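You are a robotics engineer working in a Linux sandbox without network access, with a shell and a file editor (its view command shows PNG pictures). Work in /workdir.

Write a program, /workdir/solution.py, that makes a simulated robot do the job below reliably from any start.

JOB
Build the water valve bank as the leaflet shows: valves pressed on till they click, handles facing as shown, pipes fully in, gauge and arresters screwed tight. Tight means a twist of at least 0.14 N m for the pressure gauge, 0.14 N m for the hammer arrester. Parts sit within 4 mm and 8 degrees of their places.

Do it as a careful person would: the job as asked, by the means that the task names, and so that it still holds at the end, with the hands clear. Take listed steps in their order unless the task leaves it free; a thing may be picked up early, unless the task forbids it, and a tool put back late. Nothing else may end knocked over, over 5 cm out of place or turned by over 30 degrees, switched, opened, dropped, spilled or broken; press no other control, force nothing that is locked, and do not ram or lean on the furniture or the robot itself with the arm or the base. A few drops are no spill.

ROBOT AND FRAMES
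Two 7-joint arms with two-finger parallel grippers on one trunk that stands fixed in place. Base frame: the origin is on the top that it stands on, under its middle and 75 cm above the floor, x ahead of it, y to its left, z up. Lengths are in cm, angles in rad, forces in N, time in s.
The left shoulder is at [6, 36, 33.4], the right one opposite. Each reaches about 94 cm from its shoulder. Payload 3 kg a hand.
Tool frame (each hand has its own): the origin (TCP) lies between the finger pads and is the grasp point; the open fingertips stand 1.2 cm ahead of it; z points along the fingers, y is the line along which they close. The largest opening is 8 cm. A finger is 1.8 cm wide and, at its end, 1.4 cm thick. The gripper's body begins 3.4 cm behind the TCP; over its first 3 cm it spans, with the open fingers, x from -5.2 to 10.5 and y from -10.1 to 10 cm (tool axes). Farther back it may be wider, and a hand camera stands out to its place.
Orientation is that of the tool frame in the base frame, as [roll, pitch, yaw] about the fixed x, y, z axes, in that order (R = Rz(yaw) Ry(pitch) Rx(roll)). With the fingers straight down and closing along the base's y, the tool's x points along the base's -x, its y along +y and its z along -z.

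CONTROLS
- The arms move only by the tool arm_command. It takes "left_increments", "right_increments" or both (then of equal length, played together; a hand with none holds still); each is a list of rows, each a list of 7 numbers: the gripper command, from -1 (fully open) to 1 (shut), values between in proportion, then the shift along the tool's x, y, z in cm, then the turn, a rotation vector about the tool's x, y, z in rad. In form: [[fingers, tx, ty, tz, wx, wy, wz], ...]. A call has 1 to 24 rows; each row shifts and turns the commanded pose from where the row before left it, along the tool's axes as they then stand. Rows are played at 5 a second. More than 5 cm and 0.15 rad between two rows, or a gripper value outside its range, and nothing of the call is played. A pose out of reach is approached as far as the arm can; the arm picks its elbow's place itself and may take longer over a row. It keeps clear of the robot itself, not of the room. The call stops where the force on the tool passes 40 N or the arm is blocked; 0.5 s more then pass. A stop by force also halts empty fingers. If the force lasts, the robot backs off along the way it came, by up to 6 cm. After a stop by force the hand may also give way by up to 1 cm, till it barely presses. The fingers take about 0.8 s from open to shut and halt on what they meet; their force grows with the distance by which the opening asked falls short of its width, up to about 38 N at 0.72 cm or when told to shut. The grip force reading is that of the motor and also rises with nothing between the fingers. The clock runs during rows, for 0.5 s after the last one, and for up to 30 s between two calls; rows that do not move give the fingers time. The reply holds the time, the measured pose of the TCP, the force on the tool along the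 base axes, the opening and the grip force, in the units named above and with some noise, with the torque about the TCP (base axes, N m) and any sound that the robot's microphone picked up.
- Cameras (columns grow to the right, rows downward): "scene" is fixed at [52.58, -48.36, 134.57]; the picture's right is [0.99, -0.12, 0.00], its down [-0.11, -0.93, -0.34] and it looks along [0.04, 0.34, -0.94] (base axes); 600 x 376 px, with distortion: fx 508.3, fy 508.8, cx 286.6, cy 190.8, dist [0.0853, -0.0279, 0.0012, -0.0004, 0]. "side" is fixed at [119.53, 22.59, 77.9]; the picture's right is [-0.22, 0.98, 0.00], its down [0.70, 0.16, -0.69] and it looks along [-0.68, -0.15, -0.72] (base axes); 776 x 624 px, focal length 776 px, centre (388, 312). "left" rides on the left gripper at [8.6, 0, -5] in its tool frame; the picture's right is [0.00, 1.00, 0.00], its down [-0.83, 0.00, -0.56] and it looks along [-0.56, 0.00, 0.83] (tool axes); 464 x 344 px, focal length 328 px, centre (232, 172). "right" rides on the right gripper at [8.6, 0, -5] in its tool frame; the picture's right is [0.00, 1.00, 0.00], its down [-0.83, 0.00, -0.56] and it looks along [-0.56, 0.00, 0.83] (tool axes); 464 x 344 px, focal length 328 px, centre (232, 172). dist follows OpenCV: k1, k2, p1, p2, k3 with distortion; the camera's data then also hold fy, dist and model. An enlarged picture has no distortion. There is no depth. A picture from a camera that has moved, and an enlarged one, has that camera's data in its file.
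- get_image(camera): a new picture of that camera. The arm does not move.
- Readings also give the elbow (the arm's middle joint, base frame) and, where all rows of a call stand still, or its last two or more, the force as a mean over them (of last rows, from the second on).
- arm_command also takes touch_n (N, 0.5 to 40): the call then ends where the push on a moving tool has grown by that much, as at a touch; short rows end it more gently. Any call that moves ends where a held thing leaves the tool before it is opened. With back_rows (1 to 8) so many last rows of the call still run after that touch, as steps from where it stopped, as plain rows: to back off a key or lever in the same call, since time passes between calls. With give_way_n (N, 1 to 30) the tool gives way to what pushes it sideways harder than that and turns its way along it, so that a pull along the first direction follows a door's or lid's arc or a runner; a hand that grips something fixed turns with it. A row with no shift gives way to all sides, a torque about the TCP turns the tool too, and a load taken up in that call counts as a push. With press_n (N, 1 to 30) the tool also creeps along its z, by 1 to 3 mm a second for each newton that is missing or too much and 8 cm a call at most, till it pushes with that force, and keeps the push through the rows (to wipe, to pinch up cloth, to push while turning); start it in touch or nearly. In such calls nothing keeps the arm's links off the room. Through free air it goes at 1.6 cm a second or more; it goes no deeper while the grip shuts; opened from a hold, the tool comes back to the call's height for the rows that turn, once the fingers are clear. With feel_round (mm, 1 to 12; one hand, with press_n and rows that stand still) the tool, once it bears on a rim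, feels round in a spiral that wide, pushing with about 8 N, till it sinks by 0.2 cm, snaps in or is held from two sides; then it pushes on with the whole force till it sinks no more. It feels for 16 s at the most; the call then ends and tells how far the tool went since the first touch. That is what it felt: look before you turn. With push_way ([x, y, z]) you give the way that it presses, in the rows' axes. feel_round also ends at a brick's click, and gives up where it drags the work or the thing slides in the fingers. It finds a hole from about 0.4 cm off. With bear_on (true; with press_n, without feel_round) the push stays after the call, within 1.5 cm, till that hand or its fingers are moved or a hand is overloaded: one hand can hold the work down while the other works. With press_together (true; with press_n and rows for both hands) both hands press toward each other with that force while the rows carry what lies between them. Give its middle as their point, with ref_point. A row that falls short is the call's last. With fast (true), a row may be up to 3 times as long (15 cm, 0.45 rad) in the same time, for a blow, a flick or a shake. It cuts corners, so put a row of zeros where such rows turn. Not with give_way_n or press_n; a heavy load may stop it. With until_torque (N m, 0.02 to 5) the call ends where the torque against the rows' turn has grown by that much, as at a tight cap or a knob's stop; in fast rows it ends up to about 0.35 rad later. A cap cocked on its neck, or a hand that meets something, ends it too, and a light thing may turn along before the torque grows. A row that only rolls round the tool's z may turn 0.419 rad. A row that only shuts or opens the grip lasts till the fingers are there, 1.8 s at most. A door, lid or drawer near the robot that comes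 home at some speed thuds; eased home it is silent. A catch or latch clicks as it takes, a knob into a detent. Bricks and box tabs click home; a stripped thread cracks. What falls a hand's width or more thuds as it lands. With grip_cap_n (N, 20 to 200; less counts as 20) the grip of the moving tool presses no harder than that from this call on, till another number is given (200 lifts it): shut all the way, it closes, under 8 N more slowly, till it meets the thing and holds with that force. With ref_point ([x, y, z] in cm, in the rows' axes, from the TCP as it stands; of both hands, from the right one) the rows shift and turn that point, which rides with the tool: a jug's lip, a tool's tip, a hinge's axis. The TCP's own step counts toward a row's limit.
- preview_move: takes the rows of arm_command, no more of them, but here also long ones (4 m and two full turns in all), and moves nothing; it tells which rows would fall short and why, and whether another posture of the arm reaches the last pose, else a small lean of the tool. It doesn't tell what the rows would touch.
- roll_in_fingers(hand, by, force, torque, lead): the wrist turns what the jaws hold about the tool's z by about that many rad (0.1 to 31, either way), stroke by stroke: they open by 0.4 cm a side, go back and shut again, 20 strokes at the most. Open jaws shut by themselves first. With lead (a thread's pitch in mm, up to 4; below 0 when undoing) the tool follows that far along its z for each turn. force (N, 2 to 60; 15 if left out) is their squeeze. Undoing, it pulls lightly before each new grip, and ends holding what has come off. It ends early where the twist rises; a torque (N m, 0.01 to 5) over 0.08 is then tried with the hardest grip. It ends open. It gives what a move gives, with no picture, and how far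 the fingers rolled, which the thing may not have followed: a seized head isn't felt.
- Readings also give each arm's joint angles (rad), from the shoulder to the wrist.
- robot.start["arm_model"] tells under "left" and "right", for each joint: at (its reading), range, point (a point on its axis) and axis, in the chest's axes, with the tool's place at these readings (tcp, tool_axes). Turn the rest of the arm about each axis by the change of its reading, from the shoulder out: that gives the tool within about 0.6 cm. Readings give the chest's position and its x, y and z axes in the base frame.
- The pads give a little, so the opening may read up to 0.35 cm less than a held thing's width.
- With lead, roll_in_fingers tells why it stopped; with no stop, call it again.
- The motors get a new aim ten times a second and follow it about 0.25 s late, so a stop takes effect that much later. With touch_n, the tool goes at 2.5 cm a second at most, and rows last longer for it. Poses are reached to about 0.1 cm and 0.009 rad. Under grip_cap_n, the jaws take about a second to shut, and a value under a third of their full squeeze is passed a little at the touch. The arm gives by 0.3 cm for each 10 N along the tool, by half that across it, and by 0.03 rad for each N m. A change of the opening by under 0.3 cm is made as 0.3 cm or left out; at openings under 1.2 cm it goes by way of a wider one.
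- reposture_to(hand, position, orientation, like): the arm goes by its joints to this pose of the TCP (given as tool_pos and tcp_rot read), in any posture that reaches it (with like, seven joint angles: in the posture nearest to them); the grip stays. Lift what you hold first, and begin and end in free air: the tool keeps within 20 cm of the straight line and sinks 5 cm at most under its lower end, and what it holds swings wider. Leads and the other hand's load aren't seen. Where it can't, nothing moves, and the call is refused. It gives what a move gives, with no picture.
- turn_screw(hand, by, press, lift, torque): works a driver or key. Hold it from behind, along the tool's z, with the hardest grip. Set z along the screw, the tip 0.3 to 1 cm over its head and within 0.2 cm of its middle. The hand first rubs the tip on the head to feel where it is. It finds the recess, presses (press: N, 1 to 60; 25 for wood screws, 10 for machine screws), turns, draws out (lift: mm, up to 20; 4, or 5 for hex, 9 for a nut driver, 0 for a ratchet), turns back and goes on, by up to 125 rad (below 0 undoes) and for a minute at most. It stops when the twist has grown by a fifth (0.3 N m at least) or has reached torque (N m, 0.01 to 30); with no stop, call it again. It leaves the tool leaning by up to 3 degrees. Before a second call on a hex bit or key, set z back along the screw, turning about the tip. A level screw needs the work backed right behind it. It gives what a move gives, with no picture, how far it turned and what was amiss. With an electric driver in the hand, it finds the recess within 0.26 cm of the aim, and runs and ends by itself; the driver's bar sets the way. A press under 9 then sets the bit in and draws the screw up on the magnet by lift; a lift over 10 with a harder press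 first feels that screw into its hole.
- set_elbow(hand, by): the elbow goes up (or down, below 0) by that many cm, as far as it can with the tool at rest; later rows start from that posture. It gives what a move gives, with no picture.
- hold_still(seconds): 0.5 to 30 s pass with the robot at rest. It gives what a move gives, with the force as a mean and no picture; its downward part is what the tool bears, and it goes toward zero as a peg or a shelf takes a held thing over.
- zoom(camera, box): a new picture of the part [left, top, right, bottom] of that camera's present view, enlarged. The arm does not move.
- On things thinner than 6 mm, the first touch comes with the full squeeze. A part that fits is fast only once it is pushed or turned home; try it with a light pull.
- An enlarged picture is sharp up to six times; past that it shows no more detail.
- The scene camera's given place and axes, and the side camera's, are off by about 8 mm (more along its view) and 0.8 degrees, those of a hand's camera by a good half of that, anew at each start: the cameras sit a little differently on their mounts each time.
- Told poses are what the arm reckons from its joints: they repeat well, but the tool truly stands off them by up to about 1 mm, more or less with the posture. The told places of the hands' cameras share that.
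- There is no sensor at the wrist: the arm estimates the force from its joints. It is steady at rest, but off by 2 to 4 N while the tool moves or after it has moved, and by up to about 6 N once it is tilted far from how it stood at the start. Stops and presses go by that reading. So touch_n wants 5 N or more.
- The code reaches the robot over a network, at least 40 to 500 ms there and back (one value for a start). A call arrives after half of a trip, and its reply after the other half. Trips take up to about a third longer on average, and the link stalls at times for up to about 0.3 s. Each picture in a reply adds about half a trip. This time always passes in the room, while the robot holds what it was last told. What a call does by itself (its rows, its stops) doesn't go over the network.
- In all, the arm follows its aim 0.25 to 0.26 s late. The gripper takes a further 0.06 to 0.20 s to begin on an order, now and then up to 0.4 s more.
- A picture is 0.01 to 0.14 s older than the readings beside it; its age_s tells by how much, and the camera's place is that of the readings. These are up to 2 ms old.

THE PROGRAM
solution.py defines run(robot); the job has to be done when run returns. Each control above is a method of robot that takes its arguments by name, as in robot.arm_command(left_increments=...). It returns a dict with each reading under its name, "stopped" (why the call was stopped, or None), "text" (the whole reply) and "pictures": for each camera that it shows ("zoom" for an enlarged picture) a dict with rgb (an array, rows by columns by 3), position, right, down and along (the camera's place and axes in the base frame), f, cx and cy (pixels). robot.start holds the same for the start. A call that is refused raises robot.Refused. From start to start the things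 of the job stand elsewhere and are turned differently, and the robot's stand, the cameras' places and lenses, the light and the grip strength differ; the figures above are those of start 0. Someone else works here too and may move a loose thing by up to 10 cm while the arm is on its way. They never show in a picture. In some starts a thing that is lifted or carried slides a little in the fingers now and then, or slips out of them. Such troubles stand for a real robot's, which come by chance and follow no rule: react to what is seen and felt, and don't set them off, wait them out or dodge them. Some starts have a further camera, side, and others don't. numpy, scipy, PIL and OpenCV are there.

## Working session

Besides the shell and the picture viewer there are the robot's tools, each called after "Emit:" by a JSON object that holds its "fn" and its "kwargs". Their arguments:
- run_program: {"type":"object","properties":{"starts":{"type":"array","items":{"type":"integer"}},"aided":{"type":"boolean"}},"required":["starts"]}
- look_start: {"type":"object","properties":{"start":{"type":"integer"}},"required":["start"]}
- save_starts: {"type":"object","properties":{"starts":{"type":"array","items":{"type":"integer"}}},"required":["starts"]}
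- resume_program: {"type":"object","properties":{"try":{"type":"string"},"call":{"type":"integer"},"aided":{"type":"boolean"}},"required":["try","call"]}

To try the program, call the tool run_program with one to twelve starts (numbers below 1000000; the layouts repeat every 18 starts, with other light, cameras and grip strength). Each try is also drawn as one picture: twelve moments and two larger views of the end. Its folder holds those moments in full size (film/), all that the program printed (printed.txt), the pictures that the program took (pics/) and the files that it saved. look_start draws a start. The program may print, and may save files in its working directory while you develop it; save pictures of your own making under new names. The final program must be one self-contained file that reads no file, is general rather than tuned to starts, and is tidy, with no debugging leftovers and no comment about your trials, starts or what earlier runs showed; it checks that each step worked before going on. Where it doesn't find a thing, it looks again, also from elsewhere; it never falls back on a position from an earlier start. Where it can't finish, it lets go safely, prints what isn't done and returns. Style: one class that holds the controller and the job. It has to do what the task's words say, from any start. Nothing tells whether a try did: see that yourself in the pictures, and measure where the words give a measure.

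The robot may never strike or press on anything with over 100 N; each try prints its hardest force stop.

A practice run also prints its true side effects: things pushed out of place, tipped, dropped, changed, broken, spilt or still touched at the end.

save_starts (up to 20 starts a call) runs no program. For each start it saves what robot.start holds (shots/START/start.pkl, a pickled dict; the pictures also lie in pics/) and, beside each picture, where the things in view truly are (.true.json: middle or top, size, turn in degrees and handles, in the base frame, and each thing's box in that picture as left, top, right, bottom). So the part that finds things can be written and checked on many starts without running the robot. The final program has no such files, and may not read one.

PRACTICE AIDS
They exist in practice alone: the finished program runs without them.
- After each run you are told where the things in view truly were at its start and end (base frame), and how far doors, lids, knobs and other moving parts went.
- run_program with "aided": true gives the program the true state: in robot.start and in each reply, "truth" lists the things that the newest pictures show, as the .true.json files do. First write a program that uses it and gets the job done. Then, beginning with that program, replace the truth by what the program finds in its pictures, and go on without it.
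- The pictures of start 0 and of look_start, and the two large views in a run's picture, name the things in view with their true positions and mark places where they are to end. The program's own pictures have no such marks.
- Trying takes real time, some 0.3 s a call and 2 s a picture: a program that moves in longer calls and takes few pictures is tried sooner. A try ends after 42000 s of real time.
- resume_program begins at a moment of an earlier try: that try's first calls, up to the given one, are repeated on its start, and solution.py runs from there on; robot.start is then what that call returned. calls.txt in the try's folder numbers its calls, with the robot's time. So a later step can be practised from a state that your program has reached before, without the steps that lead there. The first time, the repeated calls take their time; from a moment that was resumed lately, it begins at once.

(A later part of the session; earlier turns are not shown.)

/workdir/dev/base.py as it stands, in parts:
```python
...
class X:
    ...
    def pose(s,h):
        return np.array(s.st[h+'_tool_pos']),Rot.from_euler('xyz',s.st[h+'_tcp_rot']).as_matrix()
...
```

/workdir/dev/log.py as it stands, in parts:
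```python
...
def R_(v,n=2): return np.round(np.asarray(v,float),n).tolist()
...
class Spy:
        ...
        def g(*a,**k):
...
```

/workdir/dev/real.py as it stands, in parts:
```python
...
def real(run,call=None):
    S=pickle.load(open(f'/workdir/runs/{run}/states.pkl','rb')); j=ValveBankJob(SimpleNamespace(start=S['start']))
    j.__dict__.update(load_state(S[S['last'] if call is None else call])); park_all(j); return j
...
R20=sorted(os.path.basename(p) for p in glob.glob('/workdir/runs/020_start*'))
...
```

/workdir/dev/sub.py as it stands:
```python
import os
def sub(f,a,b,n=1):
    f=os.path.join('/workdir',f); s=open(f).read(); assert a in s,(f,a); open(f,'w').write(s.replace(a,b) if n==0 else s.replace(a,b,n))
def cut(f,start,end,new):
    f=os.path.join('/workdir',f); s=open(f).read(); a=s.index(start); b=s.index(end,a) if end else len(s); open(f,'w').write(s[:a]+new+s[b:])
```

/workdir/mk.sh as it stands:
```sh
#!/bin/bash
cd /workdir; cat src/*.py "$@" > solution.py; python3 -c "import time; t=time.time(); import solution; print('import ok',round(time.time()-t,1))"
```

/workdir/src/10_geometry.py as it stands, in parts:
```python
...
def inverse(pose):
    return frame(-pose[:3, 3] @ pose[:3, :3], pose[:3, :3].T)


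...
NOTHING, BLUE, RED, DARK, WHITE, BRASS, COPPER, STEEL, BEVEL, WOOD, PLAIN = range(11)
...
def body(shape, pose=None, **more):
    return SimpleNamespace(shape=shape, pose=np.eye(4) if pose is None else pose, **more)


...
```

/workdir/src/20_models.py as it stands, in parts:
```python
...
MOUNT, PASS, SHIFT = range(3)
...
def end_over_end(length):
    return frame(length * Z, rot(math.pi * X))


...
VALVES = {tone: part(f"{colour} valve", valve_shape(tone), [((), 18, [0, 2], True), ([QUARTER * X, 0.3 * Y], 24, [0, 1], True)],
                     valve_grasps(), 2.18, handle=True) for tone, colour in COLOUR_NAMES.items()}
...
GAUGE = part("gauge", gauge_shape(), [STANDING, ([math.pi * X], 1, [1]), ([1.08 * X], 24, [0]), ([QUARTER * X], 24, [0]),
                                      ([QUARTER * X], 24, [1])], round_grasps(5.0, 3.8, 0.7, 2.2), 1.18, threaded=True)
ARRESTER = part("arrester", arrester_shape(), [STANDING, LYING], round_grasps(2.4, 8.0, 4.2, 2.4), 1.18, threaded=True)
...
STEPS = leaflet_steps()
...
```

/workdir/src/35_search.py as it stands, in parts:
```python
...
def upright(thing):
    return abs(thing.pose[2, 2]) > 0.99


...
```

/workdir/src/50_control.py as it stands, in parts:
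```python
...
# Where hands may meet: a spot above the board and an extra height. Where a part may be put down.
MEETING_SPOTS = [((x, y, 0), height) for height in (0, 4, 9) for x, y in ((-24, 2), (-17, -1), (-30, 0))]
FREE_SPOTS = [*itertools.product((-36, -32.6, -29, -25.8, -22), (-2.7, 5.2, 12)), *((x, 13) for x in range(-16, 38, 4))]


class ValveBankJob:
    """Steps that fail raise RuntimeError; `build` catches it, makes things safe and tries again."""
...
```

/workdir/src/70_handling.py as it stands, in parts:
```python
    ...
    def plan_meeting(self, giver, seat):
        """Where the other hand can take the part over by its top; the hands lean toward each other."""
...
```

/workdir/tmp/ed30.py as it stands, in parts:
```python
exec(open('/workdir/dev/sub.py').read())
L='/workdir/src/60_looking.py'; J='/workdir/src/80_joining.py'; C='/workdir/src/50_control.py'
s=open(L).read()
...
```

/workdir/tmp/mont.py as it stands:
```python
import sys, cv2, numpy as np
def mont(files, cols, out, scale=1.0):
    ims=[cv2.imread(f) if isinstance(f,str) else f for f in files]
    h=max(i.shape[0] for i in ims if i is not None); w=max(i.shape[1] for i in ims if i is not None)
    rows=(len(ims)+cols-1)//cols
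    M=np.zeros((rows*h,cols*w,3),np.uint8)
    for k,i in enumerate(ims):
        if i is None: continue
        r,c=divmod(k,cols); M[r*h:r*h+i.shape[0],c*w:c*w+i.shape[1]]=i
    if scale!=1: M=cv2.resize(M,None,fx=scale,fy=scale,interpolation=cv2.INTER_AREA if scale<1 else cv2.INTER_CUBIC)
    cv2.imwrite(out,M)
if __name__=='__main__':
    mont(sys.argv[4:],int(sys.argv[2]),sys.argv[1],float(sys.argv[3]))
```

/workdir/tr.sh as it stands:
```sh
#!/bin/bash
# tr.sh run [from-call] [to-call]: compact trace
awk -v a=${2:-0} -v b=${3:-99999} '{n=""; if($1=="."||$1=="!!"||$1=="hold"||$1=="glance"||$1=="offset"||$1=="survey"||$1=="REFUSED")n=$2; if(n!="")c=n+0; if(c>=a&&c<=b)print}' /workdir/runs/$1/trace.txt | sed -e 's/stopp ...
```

```bash
cd /workdir && cat > tmp/m2.py <<'E'
exec(open('/workdir/dev/real.py').read())
j=real(R20[0]); kind=VALVES[RED]; flip=end_over_end(kind.length)
j.loose=[p for p in j.loose if p.kind not in (GAUGE,ARRESTER)]
j.mounted=[body(s.kind.shape,j.bank.pose@s.pose,kind=s.kind,seat=s) for s in STEPS[:3]]
hand='right'; g=[g for g in kind.grasps if g.use==MOUNT][0]
seat=STEPS[3]; grip=inverse(g.pose)@flip
j.held={hand:SimpleNamespace(part=body(kind.shape,kind=kind),grip=grip,taken=grip,width=2.7)}
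pf=j.posture_for
def p(h,poses,obs):
    r=pf(h,poses,obs); print('  ',h,len(poses),R_(poses[-1][:3,3],0),R_(poses[-1][:3,2],1),R_(poses[-1][:3,0],1),r and R_(r[1]),'' if r else ('free:',bool(pf(h,poses,[])))); return r
j.posture_for=p
print(j.plan_meeting(hand,seat))
E
python3 tmp/m2.py | head -60
```

```text
   left 3 [38.0, -1.0, 12.0] [0.0, -0.0, -1.0] [0.6, -0.8, 0.0] 0.35 
   right 2 [33.0, -25.0, 21.0] [-0.0, 1.0, -0.0] [0.4, 0.0, 0.9] 0.99 
   left 3 [33.0, -8.0, 21.0] [0.0, -1.0, 0.0] [-0.2, -0.0, -1.0] None ('free:', True)
   right 2 [27.0, -23.0, 21.0] [0.4, 0.9, -0.0] [-0.4, 0.2, 0.9] None ('free:', False)
   right 2 [38.0, -23.0, 21.0] [-0.4, 0.9, -0.0] [0.0, 0.0, 1.0] 0.18 
   left 3 [32.0, -8.0, 21.0] [0.4, -0.9, 0.0] [0.2, 0.1, -1.0] None ('free:', False)
   right 2 [38.0, -23.0, 21.0] [-0.4, 0.9, -0.0] [-0.4, -0.2, 0.9] 0.18 
   left 3 [32.0, -8.0, 21.0] [0.4, -0.9, 0.0] [0.5, 0.2, -0.8] None ('free:', False)
   right 2 [38.0, -23.0, 21.0] [-0.4, 0.9, -0.0] [0.4, 0.2, 0.9] 0.18 
   left 3 [32.0, -8.0, 21.0] [0.4, -0.9, 0.0] [-0.2, -0.1, -1.0] None ('free:', False)
   right 2 [30.0, -30.0, 21.0] [-0.0, 1.0, -0.0] [0.0, 0.0, 1.0] None ('free:', False)
   right 2 [30.0, -30.0, 21.0] [-0.0, 1.0, -0.0] [-0.4, -0.0, 0.9] None ('free:', False)
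   right 2 [30.0, -30.0, 21.0] [-0.0, 1.0, -0.0] [0.4, 0.0, 0.9] None ('free:', False)
   right 2 [24.0, -29.0, 21.0] [0.4, 0.9, -0.0] [0.0, 0.0, 1.0] None ('free:', False)
   right 2 [24.0, -29.0, 21.0] [0.4, 0.9, -0.0] [-0.4, 0.2, 0.9] None ('free:', False)
   right 2 [24.0, -29.0, 21.0] [0.4, 0.9, -0.0] [0.4, -0.2, 0.9] None ('free:', False)
   right 2 [36.0, -29.0, 21.0] [-0.4, 0.9, -0.0] [0.0, 0.0, 1.0] 0.26 
   left 3 [29.0, -14.0, 21.0] [0.4, -0.9, 0.0] [0.2, 0.1, -1.0] None ('free:', False)
   right 2 [36.0, -29.0, 21.0] [-0.4, 0.9, -0.0] [-0.4, -0.2, 0.9] 0.26 
   left 3 [29.0, -14.0, 21.0] [0.4, -0.9, 0.0] [0.5, 0.2, -0.8] None ('free:', False)
   right 2 [36.0, -29.0, 21.0] [-0.4, 0.9, -0.0] [0.4, 0.2, 0.9] 0.26 
   left 3 [29.0, -14.0, 21.0] [0.4, -0.9, 0.0] [-0.2, -0.1, -1.0] None ('free:', False)
   left 3 [38.0, -1.0, 12.0] [0.0, -0.0, -1.0] [0.5, -0.9, 0.0] 0.77 
   right 2 [33.0, -25.0, 21.0] [-0.0, 1.0, 0.0] [-0.4, -0.0, 0.9] 0.99 
   left 3 [33.0, -8.0, 21.0] [0.0, -1.0, 0.0] [0.7, 0.0, -0.7] None ('free:', False)
   right 2 [33.0, -25.0, 21.0] [-0.0, 1.0, -0.0] [0.4, 0.0, 0.9] 0.99 
   left 3 [33.0, -8.0, 21.0] [0.0, -1.0, -0.0] [-0.0, 0.0, -1.0] None ('free:', True)
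   right 2 [27.0, -23.0, 21.0] [0.4, 0.9, 0.0] [-0.4, 0.2, 0.9] None ('free:', False)
   right 2 [38.0, -23.0, 21.0] [-0.4, 0.9, 0.0] [0.0, 0.0, 1.0] 0.18 
   left 3 [32.0, -8.0, 21.0] [0.4, -0.9, 0.0] [0.4, 0.2, -0.9] None ('free:', False)
   right 2 [38.0, -23.0, 21.0] [-0.4, 0.9, 0.0] [-0.4, -0.2, 0.9] 0.18 
   left 3 [32.0, -8.0, 21.0] [0.4, -0.9, 0.0] [0.7, 0.3, -0.7] None ('free:', False)
   right 2 [38.0, -23.0, 21.0] [-0.4, 0.9, -0.0] [0.4, 0.2, 0.9] 0.18 
   left 3 [32.0, -8.0, 21.0] [0.4, -0.9, -0.0] [-0.0, -0.0, -1.0] None ('free:', False)
   right 2 [40.0, -22.0, 21.0] [-0.0, 1.0, 0.0] [-0.4, -0.0, 0.9] 0.32 
   left 3 [40.0, -5.0, 21.0] [0.0, -1.0, 0.0] [0.7, 0.0, -0.7] None ('free:', False)
   right 2 [34.0, -21.0, 21.0] [0.4, 0.9, 0.0] [0.0, -0.0, 1.0] None ('free:', False)
   right 2 [34.0, -21.0, 21.0] [0.4, 0.9, 0.0] [-0.4, 0.2, 0.9] None ('free:', False)
   right 2 [46.0, -21.0, 21.0] [-0.4, 0.9, 0.0] [-0.4, -0.2, 0.9] 0.1 
   left 3 [39.0, -5.0, 21.0] [0.4, -0.9, 0.0] [0.7, 0.3, -0.7] None ('free:', False)
   right 2 [30.0, -30.0, 21.0] [-0.0, 1.0, 0.0] [0.0, 0.0, 1.0] None ('free:', False)
   right 2 [30.0, -30.0, 21.0] [-0.0, 1.0, 0.0] [-0.4, -0.0, 0.9] None ('free:', False)
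   right 2 [30.0, -30.0, 21.0] [-0.0, 1.0, -0.0] [0.4, 0.0, 0.9] None ('free:', False)
   right 2 [24.0, -29.0, 21.0] [0.4, 0.9, 0.0] [0.0, -0.0, 1.0] None ('free:', False)
   right 2 [24.0, -29.0, 21.0] [0.4, 0.9, 0.0] [-0.4, 0.2, 0.9] None ('free:', False)
   right 2 [24.0, -29.0, 21.0] [0.4, 0.9, -0.0] [0.4, -0.2, 0.9] None ('free:', False)
   right 2 [36.0, -29.0, 21.0] [-0.4, 0.9, 0.0] [0.0, 0.0, 1.0] 0.26 
   left 3 [29.0, -14.0, 21.0] [0.4, -0.9, 0.0] [0.4, 0.2, -0.9] None ('free:', False)
   right 2 [36.0, -29.0, 21.0] [-0.4, 0.9, 0.0] [-0.4, -0.2, 0.9] 0.26 
   left 3 [29.0, -14.0, 21.0] [0.4, -0.9, 0.0] [0.7, 0.3, -0.7] None ('free:', False)
   right 2 [36.0, -29.0, 21.0] [-0.4, 0.9, -0.0] [0.4, 0.2, 0.9] 0.26 
   left 3 [29.0, -14.0, 21.0] [0.4, -0.9, -0.0] [-0.0, -0.0, -1.0] None ('free:', False)
   left 3 [38.0, -1.0, 12.0] [0.0, -0.0, -1.0] [0.2, -1.0, 0.0] 1.74 
   right 2 [33.0, -25.0, 21.0] [-0.0, 1.0, 0.0] [-0.4, -0.0, 0.9] 0.99 
   left 3 [33.0, -8.0, 21.0] [0.0, -1.0, -0.0] [0.9, 0.0, -0.4] None ('free:', False)
   right 2 [27.0, -23.0, 21.0] [0.4, 0.9, 0.0] [0.0, -0.0, 1.0] None ('free:', False)
   right 2 [27.0, -23.0, 21.0] [0.4, 0.9, 0.0] [-0.4, 0.2, 0.9] None ('free:', False)
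   right 2 [38.0, -23.0, 21.0] [-0.4, 0.9, 0.0] [0.0, 0.0, 1.0] 0.18 
   left 3 [32.0, -8.0, 21.0] [0.4, -0.9, -0.0] [0.6, 0.3, -0.8] None ('free:', False)
   right 2 [38.0, -23.0, 21.0] [-0.4, 0.9, 0.0] [-0.4, -0.2, 0.9] 0.18 Traceback (most recent call last):
  File "/workdir/tmp/m2.py", line 12, in <module>
    print(j.plan_meeting(hand,seat))
          ~~~~~~~~~~~~~~^^^^^^^^^^^
  File "<string>", line 1620, in plan_meeting
  File "/workdir/tmp/m2.py", line 10, in p
    r=pf(h,poses,obs); print('  ',h,len(poses),R_(poses[-1][:3,3],0),R_(poses[-1][:3,2],1),R_(poses[-1][:3,0],1),r and R_(r[1]),'' if r else ('free:',bool(pf(h,poses,[])))); return r
                       ~~~~~^^^^^^^^^^^^^^^^^^^^^^^^^^^^^^^^^^^^^^^^^^^^^^^^^^^^^^^^^^^^^^^^^^^^^^^^^^^^^^^^^^^^^^^^^^^^^^^^^^^^^^^^^^^^^^^^^^^^^^^^^^^^^^^^^^^^^^^^^^^^^^^^
BrokenPipeError: [Errno 32] Broken pipe
```

```bash
cd /workdir && cat > tmp/m3.py <<'E'
exec(open('/workdir/dev/real.py').read())
j=real(R20[int(sys.argv[1])]); kind=VALVES[RED]; flip=end_over_end(kind.length)
j.loose=[p for p in j.loose if p.kind not in (GAUGE,ARRESTER)]
j.mounted=[body(s.kind.shape,j.bank.pose@s.pose,kind=s.kind,seat=s) for s in STEPS[:3]]
hand='right'
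for spots in ([((-17,-1,0),16)],[((-8,0,0),16)],[((-8,0,0),12)],[((-17,8,0),14)],[((0,0,0),15)],[((-8,-8,0),14)]):
  MEETING_SPOTS[:]=spots; out=[]
  for g in [g for g in kind.grasps if g.use==MOUNT][::6]:
   for seat in (STEPS[3],STEPS[9]):
    grip=inverse(g.pose)@flip
    j.held={hand:SimpleNamespace(part=body(kind.shape,kind=kind),grip=grip,taken=grip,width=2.7)}
    m=j.plan_meeting(hand,seat); out.append(m and R_(m.cost))
  print(spots,out,flush=True)
E
python3 tmp/m3.py 0 > tmp/a0.txt & python3 tmp/m3.py 5 > tmp/a1.txt; wait; cat tmp/a0.txt tmp/a1.txt
```

```text
[((-17, -1, 0), 16)] [0.63, 0.64, 0.65, 0.66]
[((-8, 0, 0), 16)] [0.3, 0.28, 0.37, 0.3]
[((-8, 0, 0), 12)] [0.09, 0.08, 0.17, 0.09]
[((-17, 8, 0), 14)] [None, None, None, None]
[((0, 0, 0), 15)] [0.35, 0.16, 0.25, 0.18]
[((-8, -8, 0), 14)] [0.27, 0.11, 0.2, 0.13]
[((-17, -1, 0), 16)] [None, None, None, None]
[((-8, 0, 0), 16)] [0.3, 0.28, 0.37, 0.3]
[((-8, 0, 0), 12)] [None, None, None, None]
[((-17, 8, 0), 14)] [None, None, None, None]
[((0, 0, 0), 15)] [0.35, 0.16, 0.25, 0.18]
[((-8, -8, 0), 14)] [0.27, 0.11, 0.2, 0.13]
```

```bash
cd /workdir && python3 - <<'E'
exec(open('/workdir/dev/sub.py').read())
sub('src/50_control.py','''MEETING_SPOTS = [((x, y, 0), height) for height in (0, 4, 9) for x, y in ((-24, 2), (-17, -1), (-30, 0))]
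''','''MEETING_SPOTS = [((x, y, 0), height) for height in (0, 4, 9) for x, y in ((-24, 2), (-17, -1), (-30, 0))]
MEETING_SPOTS += [((-8, y, 0), 15) for y in (0, -8)]
''')
E
cat > tmp/probe_f.py <<'E'

_begin=ValveBankJob.begin
def begin(self):
    _begin(self)
    for t in self.loose:
        if t.kind.handle and not upright(t): t.pose=t.pose@end_over_end(t.kind.length)
ValveBankJob.begin=begin
_w2=wrong_way_up
def wrong_way_up(v,*a): return v.kind is not VALVES[RED] and _w2(v,*a)
E
./mk.sh dev/log.py tmp/probe_f.py
```

```text
import ok 1.2
```

Emit:
{"fn": "run_program", "kwargs": {"starts": [234,239], "aided": true}}

```text
start 234: the program ran to its end; ended at 2113 s after 1101 calls; force stops 0; side effects: none; picture: runs/030_start234/film.png
truly, at the start (base frame, cm): blue pipe middle [73.0, 15.4, 5.9], turned 45.0 degrees; blue pipe middle [80.0, 22.5, 5.9], turned 45.0 degrees; blue pipe middle [72.7, 22.8, 5.9], turned 45.0 degrees; blue pipe middle [76.5, 19.0, 5.9], turned 45.0 degrees; red pipe middle [69.1, 19.3, 5.9], turned 45.0 degrees; red pipe middle [76.2, 26.3, 5.9], turned 45.0 degrees; red pipe middle [81.4, 27.8, 5.9], turned 45.0 degrees; blue valve middle [33.3, -30.2, 1.8], turned -113.0 degrees; blue valve middle [41.6, 15.5, 2.0], turned 54.0 degrees; blue valve middle [26.9, -13.3, 2.0], turned 42.0 degrees; blue valve middle [28.6, -21.4, 2.0], turned 125.0 degrees; red valve middle [21.1, -18.7, 2.0], turned 29.0 degrees; red valve middle [32.1, 4.3, 2.0], turned 132.0 degrees; red valve middle [25.3, -3.1, 2.0], turned 89.0 degrees; pressure gauge middle [71.3, 37.4, 3.3], turned -130.0 degrees; hammer arrester middle [64.5, 23.5, 5.8], turned 45.0 degrees
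truly, at the end (base frame, cm): blue pipe middle [56.7, 4.3, 15.2], turned -68.0 degrees; blue pipe middle [45.2, -7.5, 15.2], turned 31.0 degrees; blue pipe middle [49.0, -3.5, 15.2], turned 55.0 degrees; blue pipe middle [52.8, 0.4, 15.2], turned -30.0 degrees; red pipe middle [42.4, 2.9, 15.2], turned -113.0 degrees; red pipe middle [46.4, 6.9, 15.2], turned 1.0 degrees; red pipe middle [38.6, -1.0, 15.2], turned 0.0 degrees; blue valve middle [53.4, -0.1, 9.5], turned 45.0 degrees; blue valve middle [57.2, 3.8, 9.5], turned 44.0 degrees; blue valve middle [45.7, -7.9, 9.5], turned 45.0 degrees; blue valve middle [49.5, -4.0, 9.5], turned 44.0 degrees; red valve middle [43.0, 2.4, 9.5], turned 45.0 degrees; red valve middle [46.8, 6.3, 9.5], turned 45.0 degrees; red valve middle [39.1, -1.5, 9.5], turned 46.0 degrees; pressure gauge middle [51.7, 12.3, 8.9], turned -144.0 degrees; hammer arrester middle [63.9, 11.6, 11.4], turned 90.0 degrees
troubles 9 ['210 fetch/hand_over/travel the left arm did not get through (stopped (left hand): the held thing left th', 'note 283 draw_off True', 'note 299 turn_over left']
The valve bank is built.
cpu 380 {'survey': 82, 'plan_pick': 83, 'pick': 50, 'set_on': 45, 'plan_meeting': 46}

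start 239: the program ran to its end; ended at 1904 s after 925 calls; force stops 0; side effects: none; picture: runs/030_start239/film.png
truly, at the start (base frame, cm): blue pipe middle [73.0, 15.4, 5.9], turned 45.0 degrees; blue pipe middle [80.0, 22.5, 5.9], turned 45.0 degrees; blue pipe middle [72.7, 22.8, 5.9], turned 45.0 degrees; blue pipe middle [76.5, 19.0, 5.9], turned 45.0 degrees; red pipe middle [69.2, 19.2, 5.9], turned 45.0 degrees; red pipe middle [76.2, 26.3, 5.9], turned 45.0 degrees; red pipe middle [81.5, 27.7, 5.9], turned 45.0 degrees; blue valve middle [17.2, -11.7, 2.0], turned -75.0 degrees; blue valve middle [40.8, 17.9, 2.0], turned 148.0 degrees; blue valve middle [30.4, -28.4, 2.0], turned -113.0 degrees; blue valve middle [21.3, -17.7, 2.0], turned -72.0 degrees; red valve middle [25.7, -10.9, 2.0], turned -172.0 degrees; red valve middle [43.1, -16.3, 2.0], turned 129.0 degrees; red valve middle [19.9, -1.6, 2.0], turned -139.0 degrees; pressure gauge middle [73.4, 39.6, 3.3], turned -38.0 degrees; hammer arrester middle [64.5, 23.5, 5.8], turned 45.0 degrees
truly, at the end (base frame, cm): blue pipe middle [56.6, 4.1, 15.2], turned -63.0 degrees; blue pipe middle [52.8, 0.2, 15.2], turned -29.0 degrees; blue pipe middle [45.1, -7.7, 15.2], turned 31.0 degrees; blue pipe middle [48.9, -3.7, 15.2], turned 30.0 degrees; red pipe middle [46.2, 6.7, 15.2], turned -82.0 degrees; red pipe middle [42.3, 2.7, 15.2], turned 0.0 degrees; red pipe middle [38.4, -1.2, 15.2], turned 1.0 degrees; blue valve middle [57.1, 3.6, 9.5], turned 43.0 degrees; blue valve middle [49.4, -4.2, 9.5], turned 42.0 degrees; blue valve middle [45.6, -8.1, 9.5], turned 43.0 degrees; blue valve middle [53.3, -0.3, 9.5], turned 45.0 degrees; red valve middle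 [39.0, -1.6, 9.5], turned 47.0 degrees; red valve middle [42.9, 2.3, 9.5], turned 46.0 degrees; red valve middle [46.7, 6.2, 9.5], turned 45.0 degrees; pressure gauge middle [51.6, 12.2, 8.9], turned -52.0 degrees; hammer arrester middle [63.8, 11.5, 11.4], turned 90.0 degrees
troubles 6 ['note 216 draw_off True', 'note 232 turn_over left', 'note 298 draw_off True']
The valve bank is built.
cpu 361 {'plan_pick': 137, 'aim': 41, 'set_on': 46, 'plan_meeting': 44}
```

```bash
cd /workdir; for r in 030_start234 030_start239; do echo $r; grep -E "!!|survey|leant|would meet|REVERSED|heard|inspect|offset|REFUSED" runs/$r/trace.txt | sed -e 's/ \. \([0-9]*\) t[0-9]* \([a-z_]*\) .*heard/ \1 \2 heard/' | cut -c1-220; done; W=260 ./tr.sh 030_start234 196 215
```

```text
030_start234
  survey 66 missing [] [] 35s
  offset 100 gauge on the HOT bar m[0.72, 0.71] 0.94 z0.05 spin0.0 err[-0.09, 0.05, 0.04] y-144.0 t0/0
  offset 135 arrester on the HOT bar m[0.94] 0.93 z-0.08 spin0.0 err[-7.35, -5.55, 5.55] y45.0 t0/0
  offset 170 arrester on the COLD bar m[0.81] 0.93 z-0.01 spin-0.0 err[0.03, -0.09, -0.05] y90.0 t0/0
    210 travel heard: thud', 'stopped (left hand): the held thing left the tool; the commanded pose is now the measured one']
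   !! 210 fetch/hand_over/travel the left arm did not get through (stopped (left hand): the held thing left the tool; the commanded pose is now the measured one) fit 0.09
  survey 237 missing [] [('bv', [-36.1, -3.2, 2.4], 0.74)] 29s
   !! note 283 draw_off True
   !! note 299 turn_over left
    310 set_on heard: snap']
  offset 318 red valve at port 1 m[0.95] 0.87 z-0.10 spin0.7 err[-0.14, -0.0, 0.0] y46.0 t2/0
   !! note 382 draw_off True
   !! note 398 turn_over left
    409 set_on heard: snap']
  offset 417 red valve at port 2 m[0.87] 0.92 z-0.10 spin0.3 err[-0.05, -0.02, 0.0] y45.0 t1/0
   !! 418 fetch no red valve could be taken fit 0.92
  survey 443 missing [] [] 7s
   !! note 515 draw_off True
   !! note 531 turn_over left
    542 set_on heard: snap']
  offset 549 red valve at port 3 m[0.9] 0.93 z-0.14 spin-0.8 err[-0.15, 0.01, 0.0] y45.0 t2/0
  inspect 557 gg0.82/0.0/0 aa0.92/-0.0/0 aa0.92/-0.0/0 rv0.91/0.1/1 rv0.90/0.1/1 rv0.88/0.0/0 
   REVERSED by seams
   REVERSED by seams
    607 set_on heard: snap']
  offset 614 blue valve at port 1 m[0.91] 0.98 z0.04 spin-0.6 err[-0.1, -0.05, 0.0] y45.0 t1/0
    699 set_on heard: snap']
  offset 709 blue valve at port 2 m[0.93] 0.99 z0.08 spin-0.8 err[0.0, -0.14, 0.0] y45.0 t0/0
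    767 set_on heard: snap']
  offset 775 blue valve at port 3 m[0.91] 0.99 z0.09 spin-0.5 err[-0.06, -0.1, 0.0] y45.0 t0/0
   REVERSED by seams
   !! 798 fetch/put_down/travel the right arm did not get through (stopped (right hand): the held thing left the tool; the commanded pose is now the measured one) fit 0.09
  survey 825 missing [] [] 10s
    863 set_on heard: snap']
  offset 871 blue valve at port 4 m[0.88] 0.99 z0.09 spin-1.8 err[-0.08, -0.11, 0.0] y44.0 t0/0
  inspect 878 gg0.82/-0.0/0 aa0.94/-0.0/0 aa0.91/-0.0/0 rv0.89/0.0/1 rv0.89/0.0/1 rv0.89/0.0/0 bv0.86/0.0/0 bv0.88/0.1/1 bv0.89/0.1/1 bv0.91/0.0/1 
  offset 907 red pipe at port 1 m[0.77, 0.77] 0.92 z0.22 spin0.0 err[0.01, 0.05, 0.0] y0.0 t0/0
  offset 936 red pipe at port 2 m[0.75, 0.75] 0.89 z0.12 spin0.0 err[0.03, 0.05, 0.0] y-113.0 t0/0
  offset 965 red pipe at port 3 m[0.79, 0.8] 0.90 z-0.09 spin0.0 err[-0.18, 0.0, 0.0] y1.0 t1/0
  inspect 973 gg0.83/0.0/0 aa0.91/-0.1/0 aa0.91/-0.0/0 rv0.90/0.0/1 rv0.89/0.0/0 rv0.86/0.0/0 bv0.87/0.0/0 bv0.89/0.1/1 bv0.89/0.1/0 bv0.89/0.1/1 rp0.68/0.6/0 rp0.83/-0.6/0 rp0.84/0.7/0 
  offset 1003 blue pipe at port 1 m[0.7, 0.7] 0.96 z0.22 spin0.0 err[-0.14, 0.05, 0.0] y31.0 t0/0
  offset 1033 blue pipe at port 2 m[0.73, 0.72] 0.80 z-0.09 spin0.0 err[-0.16, 0.05, 0.0] y55.0 t1/0
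  offset 1061 blue pipe at port 3 m[0.82] 0.88 z0.10 spin0.0 err[0.05, -0.06, 0.0] y-30.0 t0/0
  offset 1089 blue pipe at port 4 m[0.86] 0.88 z0.12 spin-0.0 err[-0.01, -0.01, 0.0] y-68.0 t0/0
  inspect 1097 gg0.82/0.0/0 aa0.95/-0.1/0 aa0.91/-0.1/0 rv0.89/0.1/1 rv0.86/0.0/1 rv0.87/0.0/0 bv0.87/0.0/0 bv0.91/0.1/1 bv0.88/0.1/0 bv0.89/0.0/1 rp0.83/0.6/0 rp0.91/-0.2/0 rp0.81/0.7/0 bp0.87/0.1/0 bp0.82/0.1/0 bp0.80/
030_start239
  survey 66 missing [] [] 34s
  offset 100 gauge on the HOT bar m[0.9] 0.98 z0.10 spin0.0 err[-0.07, -0.03, 0.04] y-52.0 t0/0
  offset 135 arrester on the HOT bar m[0.88] 0.93 z-0.12 spin-0.0 err[-7.43, -5.53, 5.55] y45.0 t0/0
  offset 170 arrester on the COLD bar m[0.89] 0.97 z-0.02 spin0.0 err[-0.01, -0.01, -0.05] y90.0 t0/0
   !! note 216 draw_off True
   !! note 232 turn_over left
    245 mount heard: snap']
  offset 254 red valve at port 1 m[0.93] 0.87 z-0.16 spin1.4 err[-0.15, -0.03, 0.0] y47.0 t1/0
   !! note 298 draw_off True
   !! note 313 turn_over left
    324 set_on heard: snap']
  offset 331 red valve at port 2 m[0.86] 0.91 z-0.07 spin0.6 err[-0.12, 0.01, 0.0] y46.0 t1/0
   !! note 398 draw_off True
   !! note 414 turn_over left
    425 set_on heard: snap']
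  offset 433 red valve at port 3 m[0.84] 0.90 z0.02 spin-0.8 err[-0.08, 0.01, 0.0] y44.0 t1/0
  inspect 441 gg0.85/0.0/0 aa0.95/-0.0/0 aa0.97/-0.0/0 rv0.88/0.1/2 rv0.90/0.1/0 rv0.86/0.1/0 
   REVERSED by seams
   REVERSED by seams
   REVERSED by seams
   REVERSED by seams
   REFUSED 505 reposture_to left [32.0, -9.0, 20.0] it found no way there; nothing moved
    532 set_on heard: snap']
  offset 539 blue valve at port 1 m[0.89] 0.98 z0.04 spin-3.8 err[-0.11, -0.1, 0.0] y43.0 t0/0
    577 set_on heard: snap']
  offset 586 blue valve at port 2 m[0.89] 0.94 z0.12 spin-2.3 err[-0.03, -0.02, 0.0] y42.0 t1/0
    624 set_on heard: snap']
  offset 632 blue valve at port 3 m[0.9] 0.96 z0.12 spin-0.3 err[-0.06, -0.0, 0.0] y45.0 t1/0
    669 set_on heard: snap']
  offset 677 blue valve at port 4 m[0.9] 0.91 z0.05 spin-1.9 err[-0.13, -0.06, 0.0] y43.0 t1/0
  inspect 685 gg0.85/0.0/0 aa0.94/-0.1/0 aa0.96/-0.1/0 rv0.87/0.1/2 rv0.87/0.1/0 rv0.84/0.0/1 bv0.92/0.0/2 bv0.91/0.1/3 bv0.89/0.1/0 bv0.92/0.0/2 
  offset 714 red pipe at port 1 m[0.88] 0.99 z0.19 spin0.0 err[-0.06, 0.05, 0.0] y1.0 t0/0
  offset 742 red pipe at port 2 m[0.81] 0.99 z0.06 spin0.0 err[-0.13, 0.07, 0.0] y0.0 t0/0
  offset 789 red pipe at port 3 m[0.83] 0.95 z0.12 spin0.0 err[-0.14, 0.04, 0.0] y-82.0 t1/0
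  inspect 797 gg0.85/0.0/0 aa0.95/-0.1/0 aa0.93/-0.1/0 rv0.89/0.0/2 rv0.87/0.0/0 rv0.86/-0.0/1 bv0.91/0.0/2 bv0.89/0.1/3 bv0.89/0.0/0 bv0.91/0.0/2 rp0.92/-0.1/0 rp0.91/0.6/0 rp0.83/0.7/0 
  offset 828 blue pipe at port 1 m[0.78, 0.79] 1.00 z0.29 spin0.0 err[-0.15, 0.04, 0.0] y31.0 t1/0
  offset 856 blue pipe at port 2 m[0.78, 0.78] 1.00 z0.15 spin0.0 err[-0.06, -0.02, 0.0] y30.0 t0/0
  offset 884 blue pipe at port 3 m[0.84] 0.92 z0.06 spin-0.0 err[-0.1, -0.01, 0.0] y-29.0 t1/0
  offset 912 blue pipe at port 4 m[0.84] 1.00 z0.08 spin-0.0 err[-0.02, -0.0, 0.0] y-63.0 t0/0
  inspect 920 gg0.87/0.0/0 aa0.94/-0.1/0 aa0.95/-0.1/0 rv0.88/0.1/2 rv0.90/0.0/1 rv0.84/0.0/0 bv0.92/0.1/2 bv0.90/0.1/3 bv0.88/0.1/0 bv0.89/0.0/2 rp0.93/-0.0/0 rp0.90/0.7/0 rp0.83/0.7/0 bp0.88/0.0/0 bp0.89/0.1/0 bp0.88/0
  glance 196 True err[-0.18,-0.13,0.15] y-93.0 t90/90 loose 14 of 14
  plan (left,red valve,[27.6,13.2,2.3],use,1,w,4.15,np.float64(5.75),lean,0.03,cost,4.57) 6.0s
  glance 200 True err[-0.17,-0.07,0.13] y-93.0 t90/90 loose 14 of 14
  glance 203 True err[-0.18,-0.1,0.15] y-93.0 t90/90 loose 14 of 14
  hold 209 pick m[0.87,0.92,0.91,0.07,0.09] w4.09 tcp[0.63,-0.39,2.05] ax[-1.0,0.002,0.017] err[-0.19,-0.13,0.29] y-92.0 t90/91
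  meeting ([-30.3,1.5,11.2],0.15,0.0) 2.7s
    . 210 t614 travel repo l {} p[33.57,-13.16,34.77] F[0.1,0.6,-0.3] Tz-0.06 w0.0  [heard: thud,stopped (left hand): the held thing left the tool; the commanded pose is now the measured one]
   !! 210 fetch/hand_over/travel the left arm did not get through (stopped (left hand): the held thing left the tool; the commanded pose is now the measured one) fit 0.09
red valve at port 1: the left arm did not get through (stopped (left hand): the held thing left the tool; the commanded pose is now the measured one)
```

View /workdir/runs/030_start234/film.png

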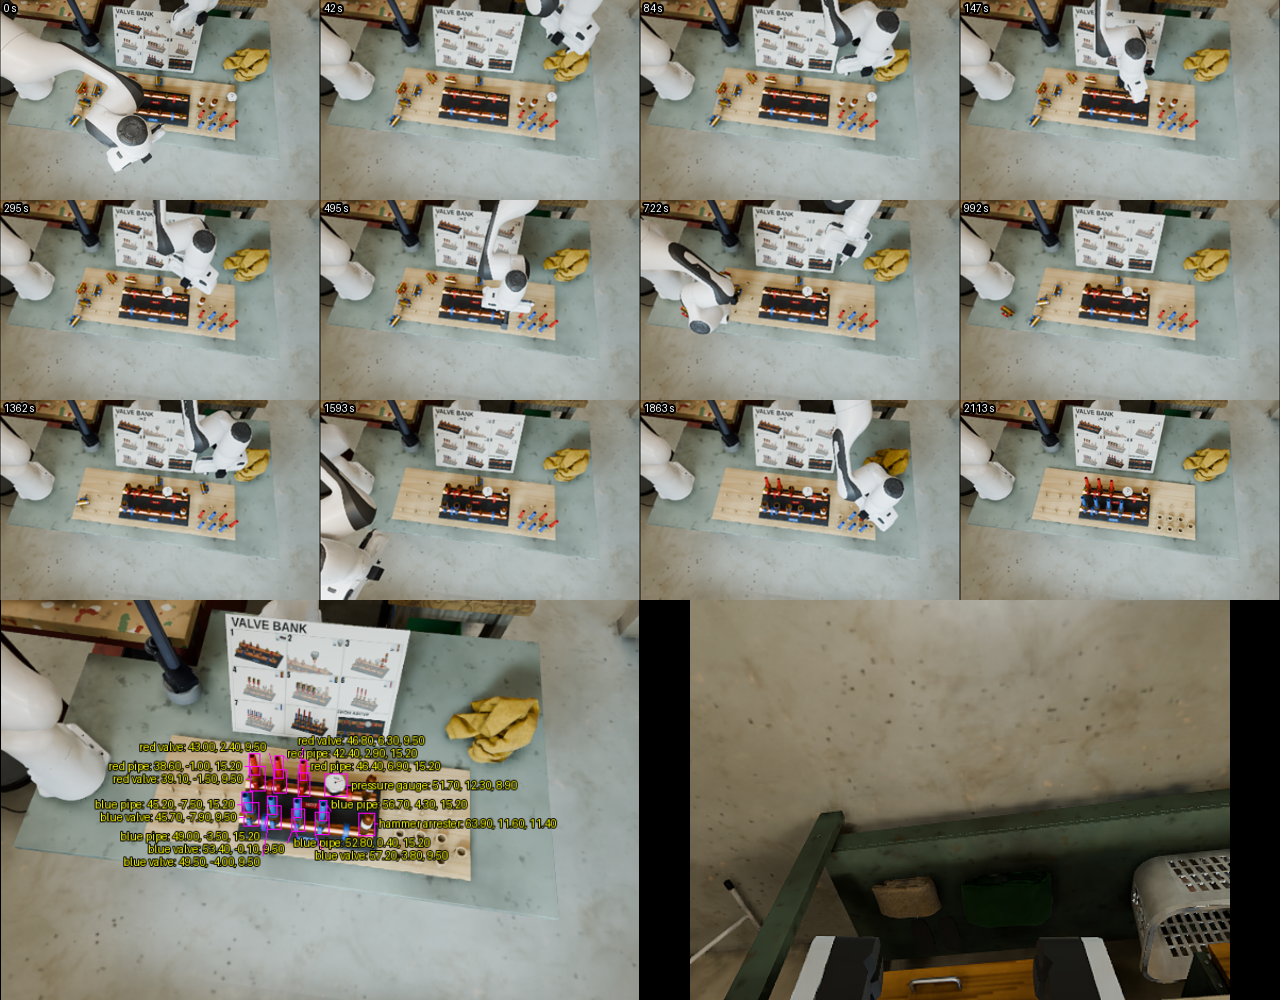

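```bash
cd /workdir && W=200 ./tr.sh 030_start234 168 275 | grep -v "aim m\|hold .* aim"; echo ....; W=200 ./tr.sh 030_start234 417 480| grep -v "aim m\|hold .* aim"; echo ....;  W=200 ./tr.sh 030_start234 775 845| grep -v "aim m\|hold .* aim"
```

```text
    . 168 t538 screw_tight arm_ l {} p[63.68,11.6,14.25] F[-0.6,0.1,-0.1] Tz-0.1 w3.59  []
  offset 170 arrester on the COLD bar m[0.81] 0.93 z-0.01 spin-0.0 err[0.03,-0.09,-0.05] y90.0 t0/0
== red valve at port 1 call 171 t541.3 cpu 75
  plan (left,red valve,[-14.5,12.1,2.4],use,2,w,6.0,np.float64(7.6),lean,0.03,cost,4.59) 4.3s
  glance 174 True err[-0.24,-0.01,0.25] y132.0 t90/90 loose 14 of 14
  glance 177 True err[-0.23,-0.04,0.25] y132.0 t90/90 loose 14 of 14
  hold 183 pick m[0.88] w6.01 tcp[-0.22,-0.31,2.84] ax[-0.0,-1.0,0.0] err[-0.18,0.02,0.18] y131.0 t90/90
    . 187 t577 put_down arm_ l {touch_n: 6} p[61.66,34.43,2.67] F[-2.5,0.7,0.9] Tz0.19 w6.01  ["TOUCH row 13
  plan (left,red valve,[27.9,13.0,2.3],use,1,w,4.15,np.float64(5.75),lean,0.03,cost,2.97) 0.6s
  glance 193 True err[-0.18,-0.08,0.17] y-93.0 t90/90 loose 14 of 14
  glance 196 True err[-0.18,-0.13,0.15] y-93.0 t90/90 loose 14 of 14
  plan (left,red valve,[27.6,13.2,2.3],use,1,w,4.15,np.float64(5.75),lean,0.03,cost,4.57) 6.0s
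  glance 200 True err[-0.17,-0.07,0.13] y-93.0 t90/90 loose 14 of 14
  glance 203 True err[-0.18,-0.1,0.15] y-93.0 t90/90 loose 14 of 14
  hold 209 pick m[0.87,0.92,0.91,0.07,0.09] w4.09 tcp[0.63,-0.39,2.05] ax[-1.0,0.002,0.017] err[-0.19,-0.13,0.29] y-92.0 t90/91
  meeting ([-30.3,1.5,11.2],0.15,0.0) 2.7s
    . 210 t614 travel repo l {} p[33.57,-13.16,34.77] F[0.1,0.6,-0.3] Tz-0.06 w0.0  [heard: thud,stopped (left hand): the held thing left the tool; the commanded pose is now the measured one]
   !! 210 fetch/hand_over/travel the left arm did not get through (stopped (left hand): the held thing left the tool; the commanded pose is now the measured one) fit 0.09
red valve at port 1: the left arm did not get through (stopped (left hand): the held thing left the tool; the commanded pose is now the measured one)
  survey 237 missing [] [(bv,[-36.1,-3.2,2.4],0.74)] 29s
== red valve at port 1 call 237 t650.2 cpu 126
  plan (left,red valve,[-25.0,12.0,2.4],use,1,w,4.15,np.float64(5.75),lean,0.05,cost,4.65) 5.3s
  glance 241 True err[-0.09,-0.09,0.08] y89.0 t90/90 loose 14 of 14
  glance 244 True err[-0.12,-0.08,0.1] y89.0 t90/90 loose 14 of 14
  hold 250 pick m[0.88,0.98] SLID w4.11 tcp[0.69,-0.32,2.96] ax[-1.0,0.007,-0.013] err[-0.06,0.0,0.04] y79.0 t90/91
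  meeting ([-30.4,1.1,11.4],0.55,0.0) 1.6s
  hold 253 hand_over m[0.83,0.85,0.84,0.07,0.1] w4.11 tcp[0.58,-0.3,3.18] ax[-1.0,0.015,-0.002] err[-0.15,0.11,-0.1] y109.0 t130/51
  hold 257 hand_over m[0.83,0.84,0.83,0.05,0.08] w4.11 tcp[0.58,-0.31,3.15] ax[-1.0,0.015,-0.001] err[-0.15,0.1,-0.11] y109.0 t130/51
  hold 264 hand_over m[0.96] w2.6 tcp[-0.0,0.09,5.35] ax[-0.012,0.003,-1.0] err[-0.08,-0.03,0.12] y109.0 t130/50
....
  offset 417 red valve at port 2 m[0.87] 0.92 z-0.10 spin0.3 err[-0.05,-0.02,0.0] y45.0 t1/0
== red valve at port 3 call 418 t976.2 cpu 177
  plan None 8.8s
  plan None 0.0s
   !! 418 fetch no red valve could be taken fit 0.92
red valve at port 3: no red valve could be taken
  survey 443 missing [] [] 7s
== red valve at port 3 call 443 t1019.4 cpu 193
  plan (left,red valve,[-52.4,-9.4,1.5],use,2,w,4.15,np.float64(5.75),lean,0.79,cost,8.21) 10.1s
  glance 447 True err[-0.09,-0.07,0.13] y109.0 t90/90 loose 12 of 12
  glance 450 True err[-0.03,-0.04,0.17] y109.0 t90/90 loose 12 of 12
  hold 456 pick m[0.85,0.87,0.87,0.87,0.87] w4.11 tcp[0.7,0.62,2.44] ax[0.704,0.001,0.71] err[-0.05,-0.09,0.09] y107.0 t90/90
    . 461 t1070 put_down arm_ l {touch_n: 6} p[62.41,35.05,3.16] F[-2.1,0.2,-1.6] Tz0.34 w4.11  ["TOUCH row 11
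  plan (left,red valve,[27.9,13.0,2.3],use,1,w,4.15,np.float64(5.75),lean,0.08,cost,3.77) 1.1s
  glance 467 True err[-0.12,-0.08,0.11] y-161.0 t90/90 loose 12 of 12
  glance 470 True err[-0.14,-0.06,0.11] y-161.0 t90/90 loose 12 of 12
  plan (left,red valve,[27.7,13.2,2.3],use,1,w,4.15,np.float64(5.75),lean,0.0,cost,4.91) 3.2s
  glance 474 True err[-0.11,-0.08,0.11] y-161.0 t90/90 loose 12 of 12
  glance 477 True err[-0.16,-0.08,0.12] y-161.0 t90/90 loose 12 of 12
....
  offset 775 blue valve at port 3 m[0.91] 0.99 z0.09 spin-0.5 err[-0.06,-0.1,0.0] y45.0 t0/0
== blue valve at port 4 call 776 t1587.4 cpu 289
  plan (left,blue valve,[-0.5,13.9,2.3],use,2,w,4.15,np.float64(5.75),lean,0.03,cost,5.35) 2.4s
  glance 781 True err[-0.2,-0.08,0.11] y54.0 t90/90 loose 8 of 8
   REVERSED by seams
  plan (right,blue valve,[-0.5,14.0,2.3],use,1,w,4.15,np.float64(5.75),lean,0.25,cost,4.71) 2.0s
  glance 788 True err[-0.06,-0.06,0.13] y54.0 t90/90 loose 8 of 8
  glance 791 True err[0.0,-0.08,0.15] y54.0 t90/90 loose 8 of 8
  hold 797 pick m[0.83,0.82,0.83,0.85,0.09] w4.09 tcp[0.73,0.46,2.15] ax[-0.974,-0.001,-0.227] err[-0.04,-0.1,0.21] y49.0 t90/91
  meeting None 0.0s
    . 798 t1630 travel repo r {} p[26.42,-2.82,15.62] F[-0.9,0.8,-0.1] Tz0.03 w0.0  [stopped (right hand): the held thing left the tool; the commanded pose is now the measured one]
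   !! 798 fetch/put_down/travel the right arm did not get through (stopped (right hand): the held thing left the tool; the commanded pose is now the measured one) fit 0.09
blue valve at port 4: the right arm did not get through (stopped (right hand): the held thing left the tool; the commanded pose is now the measured one)
  survey 825 missing [] [] 10s
== blue valve at port 4 call 825 t1667.9 cpu 309
  plan (left,blue valve,[-23.0,7.0,2.4],use,1,w,4.15,np.float64(5.75),lean,0.1,cost,4.28) 1.1s
  glance 829 True err[0.02,-0.13,0.14] y-73.0 t90/90 loose 8 of 8
  glance 832 True err[-0.01,-0.1,0.14] y-73.0 t90/90 loose 8 of 8
  hold 838 pick m[0.87] w4.11 tcp[0.68,0.34,2.06] ax[-1.0,0.001,0.016] err[0.04,-0.08,0.24] y-81.0 t89/89
  meeting ([-23.7,3.3,19.9],0.53,0.0) 4.5s
  hold 840 hand_over m[0.69,0.75,0.74,0.11,0.16] w4.11 tcp[0.82,0.47,2.19] ax[-0.999,0.007,0.035] err[-0.14,0.19,0.06] y80.0 t51/52
  hold 844 hand_over m[0.67,0.75,0.74,0.09,0.18] w4.11 tcp[0.84,0.49,2.19] ax[-0.999,0.003,0.032] err[-0.13,0.17,0.06] y80.0 t51/52
```

```bash
cd /workdir && W=420 ./tr.sh 028_start222 312 328; grep -c leant runs/02[0-9]*/trace.txt runs/03*/trace.txt | grep -v ":0"; cat runs/028_start222/printed.txt | tail -5
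```

```text
  glance 318 True err[-0.18,0.13,0.15] y163.0 t90/90 loose 12 of 12
  glance 320 True err[-0.18,0.09,0.13] y163.0 t90/90 loose 12 of 12
    . 321 t970 pick arm_ l {touch_n: 10} p[31.13,3.47,5.05] F[1.0,-0.6,2.2] Tz-0.06 w7.59  [the left forearm leant on something,up to 8 N]
    . 322 t971 pick arm_ l {touch_n: 10} p[31.23,3.47,4.74] F[1.0,0.2,-0.1] Tz-0.17 w7.59  [the left forearm leant on something,up to 20 N,stopped in row 3 (left hand): the arm was blocked; the commanded pose is now the measured one]
   !! 322 fetch/pick the left hand did not arrive (stopped in row 3 (left hand): the arm was blocked; the commanded pose is now the measured one) fit 0.03
red valve at port 3: the left hand did not arrive (stopped in row 3 (left hand): the arm was blocked; the commanded pose is now the measured one)
runs/021_start186/trace.txt:1
runs/028_start222/trace.txt:2
troubles 2 ['85 peer/travel the left arm cannot reach there fit 0.15', '322 fetch/pick the left hand did not arrive (stopped in row 3 (left hand): the arm was blocked; the comm']
TypeError: unsupported operand type(s) for +: 'function' and 'list'
cpu 336 {'survey': 74, 'plan_pick': 164, 'pick': 44}
```

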